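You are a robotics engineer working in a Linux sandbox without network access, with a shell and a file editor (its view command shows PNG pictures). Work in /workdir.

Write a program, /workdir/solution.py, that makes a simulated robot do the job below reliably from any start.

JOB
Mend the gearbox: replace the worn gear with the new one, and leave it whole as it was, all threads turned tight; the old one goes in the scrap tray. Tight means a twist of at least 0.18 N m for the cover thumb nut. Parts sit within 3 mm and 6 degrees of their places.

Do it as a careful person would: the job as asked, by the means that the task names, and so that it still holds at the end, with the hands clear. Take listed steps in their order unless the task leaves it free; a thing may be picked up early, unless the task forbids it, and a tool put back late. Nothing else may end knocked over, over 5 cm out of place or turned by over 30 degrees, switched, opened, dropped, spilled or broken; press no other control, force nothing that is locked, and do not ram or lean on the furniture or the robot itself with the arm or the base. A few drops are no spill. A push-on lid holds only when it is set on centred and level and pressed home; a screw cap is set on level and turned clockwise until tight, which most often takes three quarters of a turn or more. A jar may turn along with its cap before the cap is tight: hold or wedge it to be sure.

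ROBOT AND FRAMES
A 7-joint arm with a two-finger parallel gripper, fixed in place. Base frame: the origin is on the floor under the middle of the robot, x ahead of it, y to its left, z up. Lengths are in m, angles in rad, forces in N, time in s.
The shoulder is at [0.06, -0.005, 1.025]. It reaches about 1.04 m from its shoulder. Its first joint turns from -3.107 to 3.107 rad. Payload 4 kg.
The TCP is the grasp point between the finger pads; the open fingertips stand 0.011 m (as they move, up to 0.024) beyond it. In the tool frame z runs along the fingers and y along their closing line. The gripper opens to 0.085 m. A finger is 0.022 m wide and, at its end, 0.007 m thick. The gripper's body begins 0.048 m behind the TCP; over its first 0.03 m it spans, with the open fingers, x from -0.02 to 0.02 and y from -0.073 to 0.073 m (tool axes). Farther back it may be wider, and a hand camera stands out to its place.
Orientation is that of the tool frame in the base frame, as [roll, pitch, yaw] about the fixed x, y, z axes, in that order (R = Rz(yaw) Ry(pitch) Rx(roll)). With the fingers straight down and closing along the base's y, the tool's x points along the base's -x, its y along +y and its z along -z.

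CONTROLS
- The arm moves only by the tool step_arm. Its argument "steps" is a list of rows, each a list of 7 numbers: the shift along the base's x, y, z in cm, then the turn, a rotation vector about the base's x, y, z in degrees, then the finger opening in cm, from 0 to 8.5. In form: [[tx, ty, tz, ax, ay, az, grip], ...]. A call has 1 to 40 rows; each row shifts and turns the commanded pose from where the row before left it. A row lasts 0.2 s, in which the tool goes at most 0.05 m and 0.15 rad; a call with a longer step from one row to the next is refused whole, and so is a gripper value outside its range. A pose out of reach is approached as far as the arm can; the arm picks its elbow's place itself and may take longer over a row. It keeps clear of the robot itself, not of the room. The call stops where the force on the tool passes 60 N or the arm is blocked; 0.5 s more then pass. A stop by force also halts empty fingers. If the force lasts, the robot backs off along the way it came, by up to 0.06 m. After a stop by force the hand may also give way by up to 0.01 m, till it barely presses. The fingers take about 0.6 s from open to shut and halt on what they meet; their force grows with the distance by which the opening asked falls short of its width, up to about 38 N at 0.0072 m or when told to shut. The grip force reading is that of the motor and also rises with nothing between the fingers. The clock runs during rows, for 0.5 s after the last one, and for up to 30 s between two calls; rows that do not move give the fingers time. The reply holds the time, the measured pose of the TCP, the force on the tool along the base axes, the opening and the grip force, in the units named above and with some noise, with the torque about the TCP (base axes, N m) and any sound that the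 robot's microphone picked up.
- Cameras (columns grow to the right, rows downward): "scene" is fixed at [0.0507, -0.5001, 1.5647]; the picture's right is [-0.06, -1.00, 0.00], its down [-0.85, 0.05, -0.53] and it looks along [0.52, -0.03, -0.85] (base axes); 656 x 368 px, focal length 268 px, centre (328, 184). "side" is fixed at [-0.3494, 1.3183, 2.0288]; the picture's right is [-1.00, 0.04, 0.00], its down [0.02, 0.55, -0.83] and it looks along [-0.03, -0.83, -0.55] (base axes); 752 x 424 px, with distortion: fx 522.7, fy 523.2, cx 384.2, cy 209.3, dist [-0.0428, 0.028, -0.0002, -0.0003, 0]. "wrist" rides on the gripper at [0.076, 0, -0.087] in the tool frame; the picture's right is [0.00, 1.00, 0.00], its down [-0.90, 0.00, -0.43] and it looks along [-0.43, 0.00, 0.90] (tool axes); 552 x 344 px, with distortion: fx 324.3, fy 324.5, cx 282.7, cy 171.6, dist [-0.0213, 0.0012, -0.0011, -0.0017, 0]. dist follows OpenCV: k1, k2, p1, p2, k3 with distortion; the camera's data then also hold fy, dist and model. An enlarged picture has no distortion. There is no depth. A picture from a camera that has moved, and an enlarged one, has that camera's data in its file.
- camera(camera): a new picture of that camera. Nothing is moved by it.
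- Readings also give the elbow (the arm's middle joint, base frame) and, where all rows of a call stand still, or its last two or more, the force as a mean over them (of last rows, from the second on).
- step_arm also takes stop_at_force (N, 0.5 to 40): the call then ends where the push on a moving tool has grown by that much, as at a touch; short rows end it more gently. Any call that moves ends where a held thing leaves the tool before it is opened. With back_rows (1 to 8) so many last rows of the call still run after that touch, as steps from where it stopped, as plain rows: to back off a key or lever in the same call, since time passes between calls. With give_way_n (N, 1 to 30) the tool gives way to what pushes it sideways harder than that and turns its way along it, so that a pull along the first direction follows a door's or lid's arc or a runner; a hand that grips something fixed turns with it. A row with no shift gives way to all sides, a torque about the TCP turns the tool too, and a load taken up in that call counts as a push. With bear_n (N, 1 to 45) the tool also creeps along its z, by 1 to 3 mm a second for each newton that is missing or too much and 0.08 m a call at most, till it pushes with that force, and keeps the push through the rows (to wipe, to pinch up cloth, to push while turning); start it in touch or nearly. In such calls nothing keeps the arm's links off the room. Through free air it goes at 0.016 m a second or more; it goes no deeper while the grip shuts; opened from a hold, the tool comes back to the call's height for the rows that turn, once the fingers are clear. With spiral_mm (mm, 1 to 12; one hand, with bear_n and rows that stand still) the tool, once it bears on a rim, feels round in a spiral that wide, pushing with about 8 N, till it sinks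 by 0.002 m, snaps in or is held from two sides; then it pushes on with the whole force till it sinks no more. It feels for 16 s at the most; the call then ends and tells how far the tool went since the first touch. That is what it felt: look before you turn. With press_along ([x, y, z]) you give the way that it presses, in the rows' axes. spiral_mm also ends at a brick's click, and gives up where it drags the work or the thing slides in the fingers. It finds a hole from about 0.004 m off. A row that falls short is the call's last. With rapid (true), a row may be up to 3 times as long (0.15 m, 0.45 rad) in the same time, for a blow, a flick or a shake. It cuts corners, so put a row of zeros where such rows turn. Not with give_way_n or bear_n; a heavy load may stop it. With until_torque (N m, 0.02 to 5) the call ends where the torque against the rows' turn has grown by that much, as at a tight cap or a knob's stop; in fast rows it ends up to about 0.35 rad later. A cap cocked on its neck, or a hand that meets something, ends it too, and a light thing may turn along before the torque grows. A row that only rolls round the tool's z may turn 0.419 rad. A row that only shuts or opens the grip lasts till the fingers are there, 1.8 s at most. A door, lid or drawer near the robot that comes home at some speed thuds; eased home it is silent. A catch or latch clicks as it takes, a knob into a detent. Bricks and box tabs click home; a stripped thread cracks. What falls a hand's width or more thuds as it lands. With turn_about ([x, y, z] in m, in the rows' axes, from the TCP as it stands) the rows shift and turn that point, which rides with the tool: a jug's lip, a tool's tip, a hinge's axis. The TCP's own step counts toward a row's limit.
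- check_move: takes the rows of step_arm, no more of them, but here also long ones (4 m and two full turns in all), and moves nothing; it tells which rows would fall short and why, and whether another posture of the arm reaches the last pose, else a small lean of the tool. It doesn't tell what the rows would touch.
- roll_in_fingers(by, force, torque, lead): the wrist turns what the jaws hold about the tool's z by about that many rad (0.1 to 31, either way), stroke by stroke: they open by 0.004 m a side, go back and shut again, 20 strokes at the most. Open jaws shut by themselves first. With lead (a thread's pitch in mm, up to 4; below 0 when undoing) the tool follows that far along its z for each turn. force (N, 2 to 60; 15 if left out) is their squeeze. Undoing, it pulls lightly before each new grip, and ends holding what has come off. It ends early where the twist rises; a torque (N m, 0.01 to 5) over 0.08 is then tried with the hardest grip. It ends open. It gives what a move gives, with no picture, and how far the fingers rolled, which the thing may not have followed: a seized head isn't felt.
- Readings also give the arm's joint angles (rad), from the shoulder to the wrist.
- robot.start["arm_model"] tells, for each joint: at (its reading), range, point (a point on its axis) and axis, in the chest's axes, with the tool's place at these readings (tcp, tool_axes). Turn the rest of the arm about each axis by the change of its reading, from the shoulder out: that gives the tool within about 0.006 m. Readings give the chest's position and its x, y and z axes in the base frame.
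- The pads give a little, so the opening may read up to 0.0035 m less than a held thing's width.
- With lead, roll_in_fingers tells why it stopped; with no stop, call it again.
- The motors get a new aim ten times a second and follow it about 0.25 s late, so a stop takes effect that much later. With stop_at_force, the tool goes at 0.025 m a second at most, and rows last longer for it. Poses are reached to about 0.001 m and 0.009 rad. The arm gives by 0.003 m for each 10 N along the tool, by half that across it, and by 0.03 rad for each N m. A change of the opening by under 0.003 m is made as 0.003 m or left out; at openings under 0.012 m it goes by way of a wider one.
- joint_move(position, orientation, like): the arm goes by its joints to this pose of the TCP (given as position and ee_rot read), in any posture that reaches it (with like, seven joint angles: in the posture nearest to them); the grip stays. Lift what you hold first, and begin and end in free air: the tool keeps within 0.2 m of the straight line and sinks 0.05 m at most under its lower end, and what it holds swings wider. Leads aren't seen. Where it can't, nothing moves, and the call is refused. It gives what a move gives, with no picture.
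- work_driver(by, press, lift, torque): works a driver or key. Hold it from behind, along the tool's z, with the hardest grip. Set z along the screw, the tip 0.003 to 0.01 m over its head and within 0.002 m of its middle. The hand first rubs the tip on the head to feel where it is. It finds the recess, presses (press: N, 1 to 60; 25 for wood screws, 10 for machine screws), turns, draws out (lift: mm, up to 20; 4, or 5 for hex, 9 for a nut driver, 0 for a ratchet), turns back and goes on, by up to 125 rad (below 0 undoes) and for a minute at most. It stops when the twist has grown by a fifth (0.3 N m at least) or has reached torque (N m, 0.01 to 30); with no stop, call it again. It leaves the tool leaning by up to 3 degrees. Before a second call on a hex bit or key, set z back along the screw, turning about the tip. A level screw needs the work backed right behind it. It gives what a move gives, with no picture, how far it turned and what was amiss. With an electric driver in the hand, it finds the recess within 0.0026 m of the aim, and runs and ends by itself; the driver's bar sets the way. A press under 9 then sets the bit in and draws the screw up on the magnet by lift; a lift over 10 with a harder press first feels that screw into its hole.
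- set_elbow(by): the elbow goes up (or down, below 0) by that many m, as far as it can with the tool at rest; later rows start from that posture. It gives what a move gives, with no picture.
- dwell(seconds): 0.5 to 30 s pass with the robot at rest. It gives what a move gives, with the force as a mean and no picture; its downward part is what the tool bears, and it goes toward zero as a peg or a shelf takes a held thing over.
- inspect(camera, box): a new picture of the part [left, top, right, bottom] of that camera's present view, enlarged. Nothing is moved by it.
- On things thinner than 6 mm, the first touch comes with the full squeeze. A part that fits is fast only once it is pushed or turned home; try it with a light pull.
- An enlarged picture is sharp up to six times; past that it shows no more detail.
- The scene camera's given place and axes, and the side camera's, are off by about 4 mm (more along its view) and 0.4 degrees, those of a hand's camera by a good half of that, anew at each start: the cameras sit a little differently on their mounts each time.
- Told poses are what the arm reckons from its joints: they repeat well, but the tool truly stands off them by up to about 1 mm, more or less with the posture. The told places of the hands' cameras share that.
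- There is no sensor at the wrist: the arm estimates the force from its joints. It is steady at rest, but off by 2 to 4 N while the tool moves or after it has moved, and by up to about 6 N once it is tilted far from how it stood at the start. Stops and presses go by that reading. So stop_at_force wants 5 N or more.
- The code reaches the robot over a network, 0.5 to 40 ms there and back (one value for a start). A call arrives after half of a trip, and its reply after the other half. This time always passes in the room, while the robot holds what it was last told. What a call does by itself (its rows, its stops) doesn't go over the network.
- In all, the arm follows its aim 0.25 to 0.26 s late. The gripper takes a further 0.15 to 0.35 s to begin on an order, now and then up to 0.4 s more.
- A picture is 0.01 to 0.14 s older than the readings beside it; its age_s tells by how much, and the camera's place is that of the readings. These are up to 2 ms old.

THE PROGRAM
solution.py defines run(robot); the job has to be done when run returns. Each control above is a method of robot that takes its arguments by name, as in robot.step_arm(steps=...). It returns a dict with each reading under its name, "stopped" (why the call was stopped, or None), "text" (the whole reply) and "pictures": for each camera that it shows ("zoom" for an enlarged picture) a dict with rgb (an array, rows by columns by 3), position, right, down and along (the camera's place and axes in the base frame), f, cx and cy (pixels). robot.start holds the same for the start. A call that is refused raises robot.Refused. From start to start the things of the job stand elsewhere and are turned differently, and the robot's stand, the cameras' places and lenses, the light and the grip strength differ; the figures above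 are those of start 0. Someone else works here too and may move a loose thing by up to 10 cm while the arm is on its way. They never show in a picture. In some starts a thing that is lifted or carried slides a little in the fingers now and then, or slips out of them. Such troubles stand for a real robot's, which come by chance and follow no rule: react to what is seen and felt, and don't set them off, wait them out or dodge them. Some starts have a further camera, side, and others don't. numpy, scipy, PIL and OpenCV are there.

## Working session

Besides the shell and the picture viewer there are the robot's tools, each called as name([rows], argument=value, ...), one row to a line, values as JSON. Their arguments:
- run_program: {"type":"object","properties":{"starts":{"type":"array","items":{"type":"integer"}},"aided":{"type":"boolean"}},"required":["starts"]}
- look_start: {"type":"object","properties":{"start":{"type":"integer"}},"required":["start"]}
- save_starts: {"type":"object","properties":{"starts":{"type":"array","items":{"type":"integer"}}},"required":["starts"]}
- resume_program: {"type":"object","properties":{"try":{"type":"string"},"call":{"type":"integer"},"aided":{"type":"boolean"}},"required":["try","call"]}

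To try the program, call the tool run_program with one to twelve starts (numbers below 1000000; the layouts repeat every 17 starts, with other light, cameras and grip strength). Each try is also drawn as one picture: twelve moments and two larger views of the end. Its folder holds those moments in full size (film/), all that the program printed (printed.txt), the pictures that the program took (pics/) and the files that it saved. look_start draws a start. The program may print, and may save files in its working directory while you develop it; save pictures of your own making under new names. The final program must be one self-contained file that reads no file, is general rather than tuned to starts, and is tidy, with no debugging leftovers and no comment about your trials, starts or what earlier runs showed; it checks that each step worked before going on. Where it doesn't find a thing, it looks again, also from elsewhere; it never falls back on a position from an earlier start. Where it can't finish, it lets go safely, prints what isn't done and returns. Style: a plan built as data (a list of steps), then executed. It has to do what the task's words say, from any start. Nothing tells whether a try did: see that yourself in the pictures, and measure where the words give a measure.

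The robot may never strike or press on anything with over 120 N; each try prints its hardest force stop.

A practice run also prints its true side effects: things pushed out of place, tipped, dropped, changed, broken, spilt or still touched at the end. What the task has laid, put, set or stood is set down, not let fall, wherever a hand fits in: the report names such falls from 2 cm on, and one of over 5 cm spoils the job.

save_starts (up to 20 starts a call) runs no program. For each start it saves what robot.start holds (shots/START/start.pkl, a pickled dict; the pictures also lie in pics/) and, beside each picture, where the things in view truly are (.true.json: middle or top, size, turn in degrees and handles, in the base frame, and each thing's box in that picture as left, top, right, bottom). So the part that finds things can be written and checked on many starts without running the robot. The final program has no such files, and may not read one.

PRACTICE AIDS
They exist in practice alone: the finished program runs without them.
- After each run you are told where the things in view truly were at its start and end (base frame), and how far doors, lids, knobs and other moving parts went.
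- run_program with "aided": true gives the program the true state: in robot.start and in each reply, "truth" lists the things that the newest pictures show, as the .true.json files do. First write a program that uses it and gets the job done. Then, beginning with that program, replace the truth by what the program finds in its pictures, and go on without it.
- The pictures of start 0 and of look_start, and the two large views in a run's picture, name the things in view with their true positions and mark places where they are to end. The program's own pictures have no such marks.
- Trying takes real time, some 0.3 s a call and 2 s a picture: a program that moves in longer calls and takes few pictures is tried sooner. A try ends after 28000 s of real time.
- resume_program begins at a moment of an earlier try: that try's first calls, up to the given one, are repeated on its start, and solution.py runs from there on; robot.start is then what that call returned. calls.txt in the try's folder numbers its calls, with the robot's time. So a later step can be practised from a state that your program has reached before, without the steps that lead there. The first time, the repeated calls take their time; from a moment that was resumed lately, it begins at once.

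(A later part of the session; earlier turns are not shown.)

View /workdir/view/a.png

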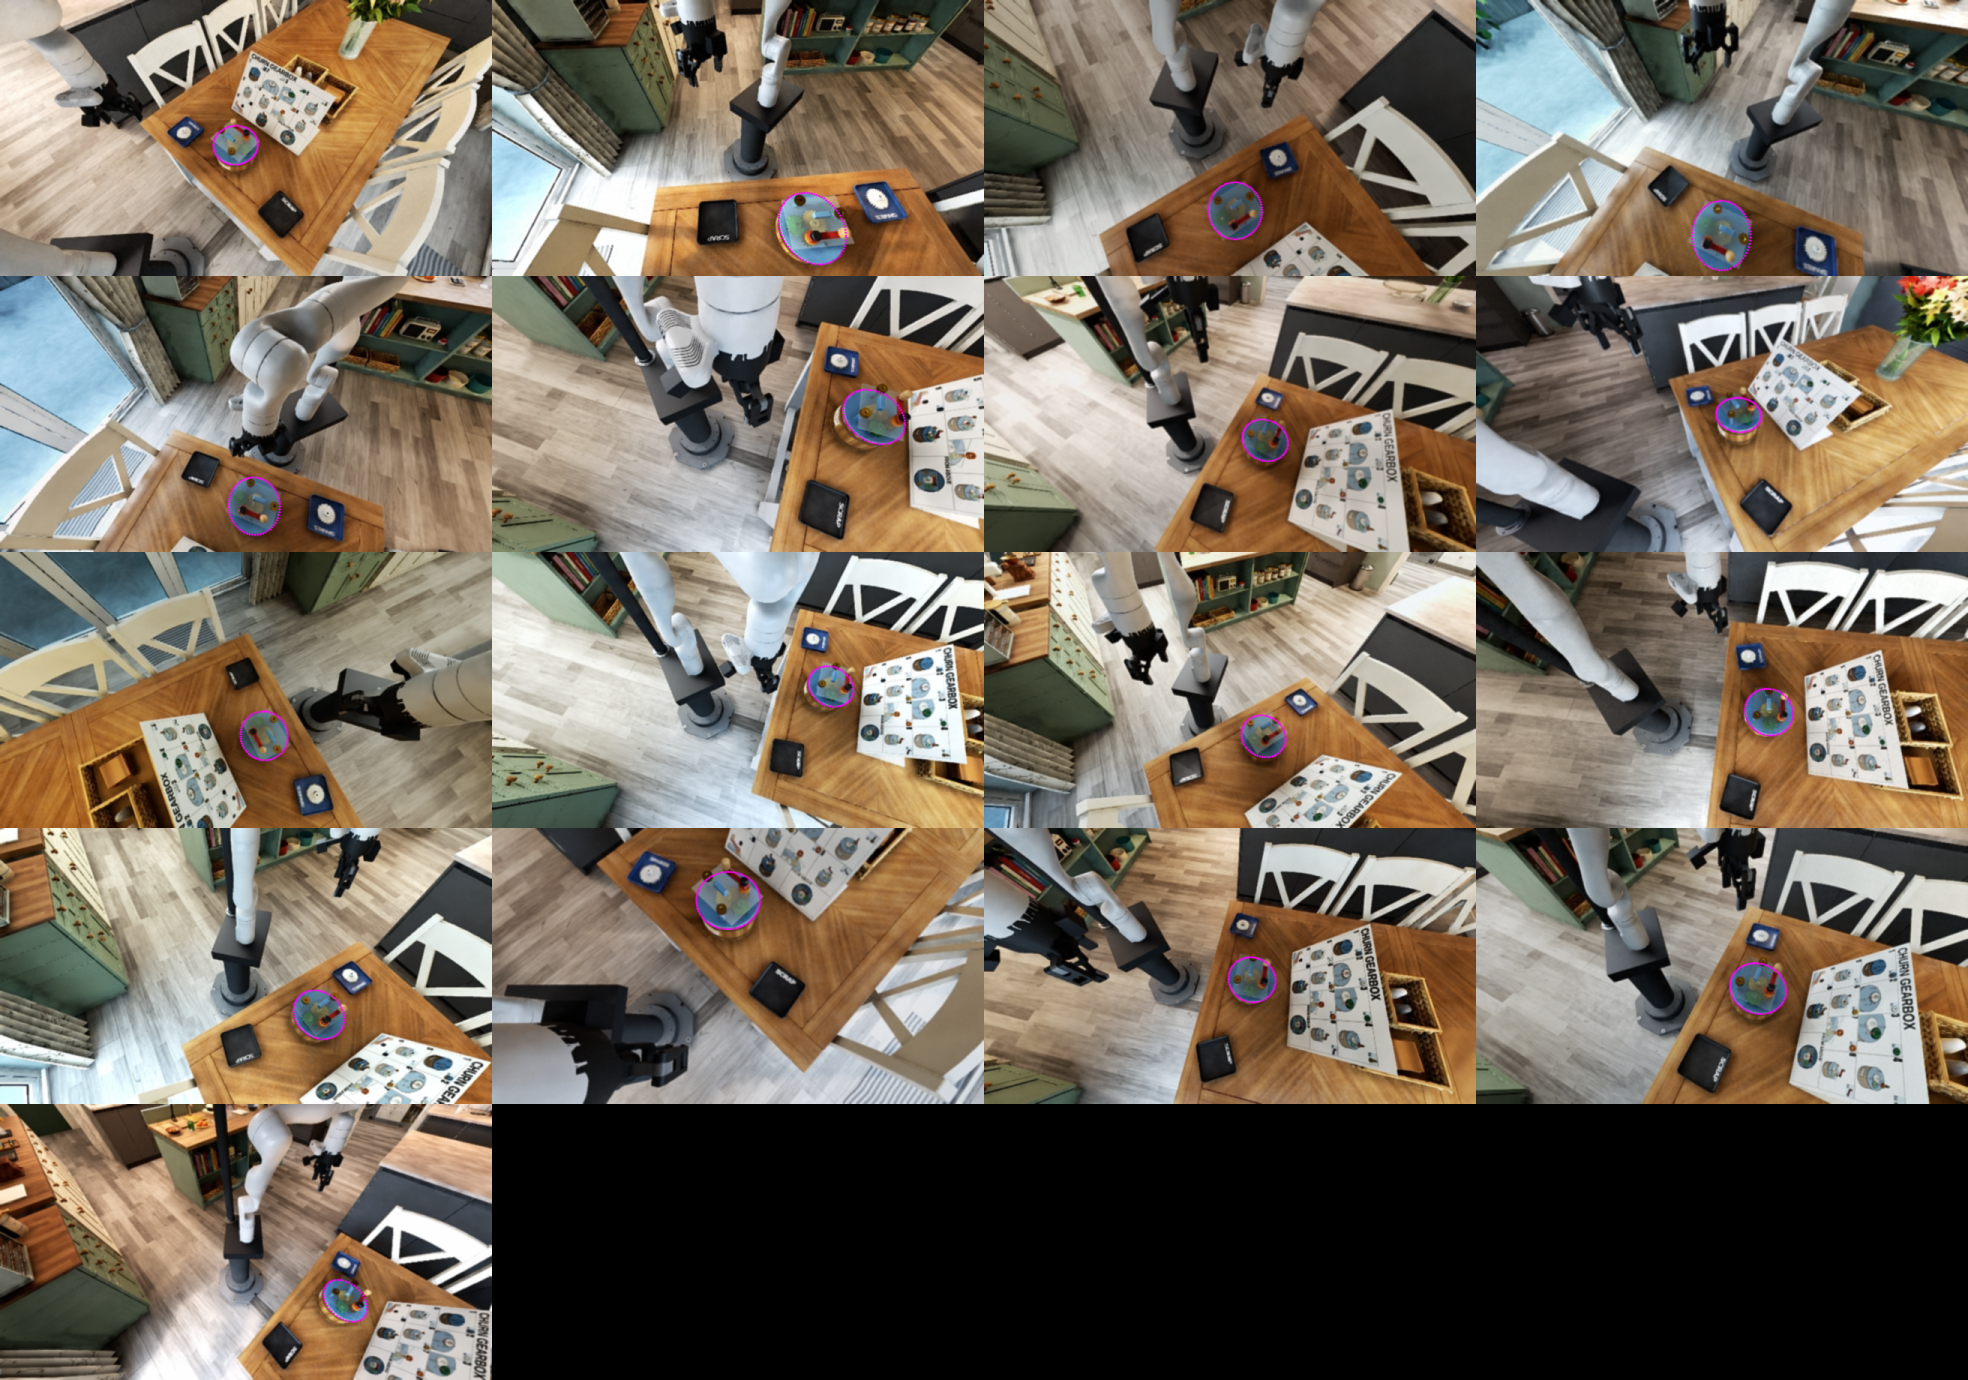

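```bash
cd /workdir; grep -h -o "\[[^][]*\(snap\|pop\|thud\)[^][]*\]" runs/0*/printed.txt | sort | uniq -c; grep -h "TEXT" runs/01[5-8]*/printed.txt | cut -c1-420 | sort | uniq | head -8; head -c 1500 runs/019_start1/calls.txt; echo; grep -h -i "bear\|press" runs/019_start1/printed.txt | cut -c1-250; sed -n 1,60p runs/017_start0/printed.txt | cut -c1-190
```

```text
      6 ['pop']
      5 ['snap']
      1 ['thud']
     TEXT None | ]]
     TEXT stopped in row 2: it sank and bears again, or is held from two sides; the commanded pose is now the measured one | ]]
1 1.2 s step_arm
2 4.7 s step_arm
3 8.0 s step_arm
4 8.0 s inspect
5 9.1 s step_arm
6 9.1 s inspect
7 12.2 s step_arm
8 12.3 s inspect
9 15.2 s step_arm
10 18.3 s step_arm
11 18.3 s inspect
12 19.9 s step_arm
13 20.0 s inspect
14 21.3 s step_arm
15 22.6 s step_arm
16 23.5 s step_arm
17 23.5 s inspect
18 24.2 s step_arm
19 24.9 s step_arm
20 25.6 s step_arm
21 26.4 s step_arm
22 27.1 s step_arm
23 27.8 s step_arm
24 28.5 s step_arm
25 29.2 s step_arm
26 29.2 s inspect
27 32.6 s step_arm
28 34.7 s step_arm
29 34.7 s inspect
30 36.9 s step_arm
31 36.9 s inspect
32 39.0 s step_arm
33 39.0 s inspect
34 41.4 s step_arm
35 42.4 s step_arm
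36 42.5 s inspect

bear 12 [ 29.   35.5 951.8] [0. 0. 0.] [0. 0. 0.] F [0.3, -0.1, 12.4] T [0.12, 0.2, -0.06] o 0.0209 33.4 t 34.7  []
bear 25 [ 28.8  35.4 950.7] [0. 0. 0.] [0. 0. 0.] F [-3.2, 2.1, 24.9] T [0.2, 0.25, 0.0] o 0.0209 32.3 t 36.9  ['snap']
bear 40 [ 28.8  35.6 947.1] [0. 0. 0.] [0. 0. 0.] F [-5.3, 3.5, 39.6] T [0.46, 0.21, -0.02] o 0.0211 32.7 t 39.0  []
   truth ice cream churn [ -0.5  -1.4 827. ] -135.0 0 [0.748, 0.906]
   truth clear gear cover [  3.8  -5.6 907. ] -136.0 0 [0.896, 0.919]
nut [ 142.9 -101.6  771.6] [-3.4 -0.5 -5.4] [0.37 0.25 0.78] F [1.4, -2.5, 3.1] T [0.23, 0.18, -0.07] o 0.0269 37.4 t 643.4  []
[6.109, -1.047]
   truth ice cream churn [ -0.5  -1.4 827. ] -135.0 0 [0.748, 0.906]
   truth cover thumb nut [-139.8 -129.3  756. ] 94.0 0 [0.748, 0.764]
   truth cover thumb nut [ 39.1 -56.5 939. ] -91.0 1 [0.931, 0.947]
nut 0.003 [ 39.  -58.6 930.1] [0. 0. 0.] [0. 0. 0.] F [2.4, -0.7, 4.6] T [0.18, 0.45, -0.1] o 0.0269 37.4 t 656.3 stopped in row 4: the force on the tool changed by as much a []
   truth ice cream churn [ -0.5  -1.4 827. ] -135.0 0 [0.748, 0.906]
   truth cover thumb nut [-139.8 -129.3  756. ] 94.0 0 [0.748, 0.764]
   truth cover thumb nut [ 40.5 -56.5 914. ] -91.0 1 [0.906, 0.923]
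nut 0.0015 [ 35.  -56.5 930. ] [0. 0. 0.] [0. 0. 0.] F [0.3, 0.4, 5.3] T [0.06, 0.02, -0.17] o 0.0269 37.7 t 660.0 stopped in row 7: the force on the tool changed by as much a []
   truth ice cream churn [ -0.5  -1.4 827. ] -135.0 0 [0.748, 0.906]
   truth cover thumb nut [-139.8 -129.3  756. ] 94.0 0 [0.748, 0.764]
   truth cover thumb nut [ 37.  -54.4 915. ] -91.0 1 [0.906, 0.923]
nut 0 [ 33.4 -56.  930. ] [0. 0. 0.] [0. 0. 0.] F [0.1, -1.7, 4.1] T [0.24, -0.09, -0.03] o 0.0269 38.1 t 663.8 stopped in row 7: the force on the tool changed by as much a []
   truth ice cream churn [ -0.5  -1.4 827. ] -135.0 0 [0.748, 0.906]
   truth cover thumb nut [-139.8 -129.3  756. ] 94.0 0 [0.748, 0.764]
   truth cover thumb nut [ 35.6 -54.4 914. ] -91.0 0 [0.906, 0.923]
turn -45 yaw 224.8 err -0.38 z 0.9292 F [3.7, 1.6, 2.2] Tz -0.03 o 0.0269  []
   truth cover thumb nut [-139.8 -129.3  756. ] 94.0 0 [0.748, 0.764]
   truth cover thumb nut [ 34.2 -55.8 914. ] -137.0 0 [0.906, 0.922]
turn -45 yaw 179.8 err -0.41 z 0.9291 F [6.8, -3.5, -0.8] Tz 0.08 o 0.0269  []
turn -45 yaw 134.7 err -0.5 z 0.929 F [4.2, -6.0, -2.9] Tz 0.01 o 0.0269  []
turn -45 yaw 89.9 err -0.31 z 0.929 F [2.6, -3.5, -2.8] Tz -0.2 o 0.0269  []
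   truth cover thumb nut [-139.8 -129.3  756. ] 94.0 0 [0.748, 0.764]
   truth cover thumb nut [ 34.2 -55.8 913. ] 88.0 0 [0.905, 0.921]
turn -45 yaw 44.7 err -0.46 z 0.9288 F [0.4, -4.1, -3.5] Tz 0.03 o 0.0269  []
turn -45 yaw 359.7 err -0.5 z 0.9288 F [-3.1, 1.0, -0.7] Tz -0.04 o 0.0269  []
turn -45 yaw 314.6 err -0.6 z 0.9287 F [-4.1, 2.7, 0.0] Tz -0.01 o 0.0269  []
   truth cover thumb nut [-139.8 -129.3  756. ] 94.0 0 [0.748, 0.764]
   truth cover thumb nut [ 34.2 -55.8 913. ] -48.0 0 [0.905, 0.921]
turn 315 yaw 270.1 err -0.06 z 0.9289 F [0.8, -1.1, 4.8] Tz -0.23 o 0.0346  []
turn -315 yaw 244.1 err 0.0 z 0.9292 F [1.3, 1.5, 2.1] Tz -0.08 o 0.0269 stopped in row 3: the torque grew by the amount asked; the commanded p []
   truth ice cream churn [  0.2  -2.1 827. ] -135.0 0 [0.748, 0.906]
   truth cover thumb nut [-139.8 -129.3  756. ] 94.0 0 [0.748, 0.764]
   truth cover thumb nut [ 34.2 -55.8 913. ] -74.0 0 [0.905, 0.921]
turn 315 yaw 344.5 err 145.38 z 0.9291 F [0.3, -3.0, 3.1] Tz -0.16 o 0.0346  []
turn -315 yaw 320.8 err 0.0 z 0.9294 F [1.2, 0.6, 4.5] Tz -0.09 o 0.025 stopped in row 2: the torque grew by the amount asked; the commanded p []
   truth ice cream churn [  0.2  -2.1 827. ] -135.0 0 [0.748, 0.906]
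   truth cover thumb nut [-139.8 -129.3  756. ] 94.0 0 [0.748, 0.764]
   truth cover thumb nut [ 34.2 -55.8 913. ] -106.0 0 [0.905, 0.921]
turn 315 yaw 345.1 err 69.29 z 0.9285 F [0.7, 0.1, 2.2] Tz -0.01 o 0.0339  []
turn -315 yaw 324.9 err 0.0 z 0.9289 F [1.8, -1.0, 0.8] Tz -0.21 o 0.0269 stopped in row 2: the torque grew by the amount asked; the commanded p []
   truth ice cream churn [  0.2  -2.1 827. ] -135.0 0 [0.748, 0.906]
   truth cover thumb nut [-139.8 -129.3  756. ] 94.0 0 [0.748, 0.764]
   truth cover thumb nut [ 34.2 -55.8 913. ] -126.0 0 [0.905, 0.921]
turn 315 yaw 345.0 err 65.11 z 0.9287 F [2.5, -1.9, 4.3] Tz -0.07 o 0.0336  []
turn -315 yaw 213.4 err 0.0 z 0.9285 F [2.0, -0.5, 4.3] Tz 0.02 o 0.025 stopped in row 8: the torque grew by the amount asked; the commanded p []
   truth ice cream churn [  0.2  -2.1 827. ] -135.0 0 [0.748, 0.906]
   truth cover thumb nut [-139.8 -129.3  756. ] 94.0 0 [0.748, 0.764]
   truth cover thumb nut [ 34.2 -55.8 912. ] 102.0 0 [0.904, 0.92]
```

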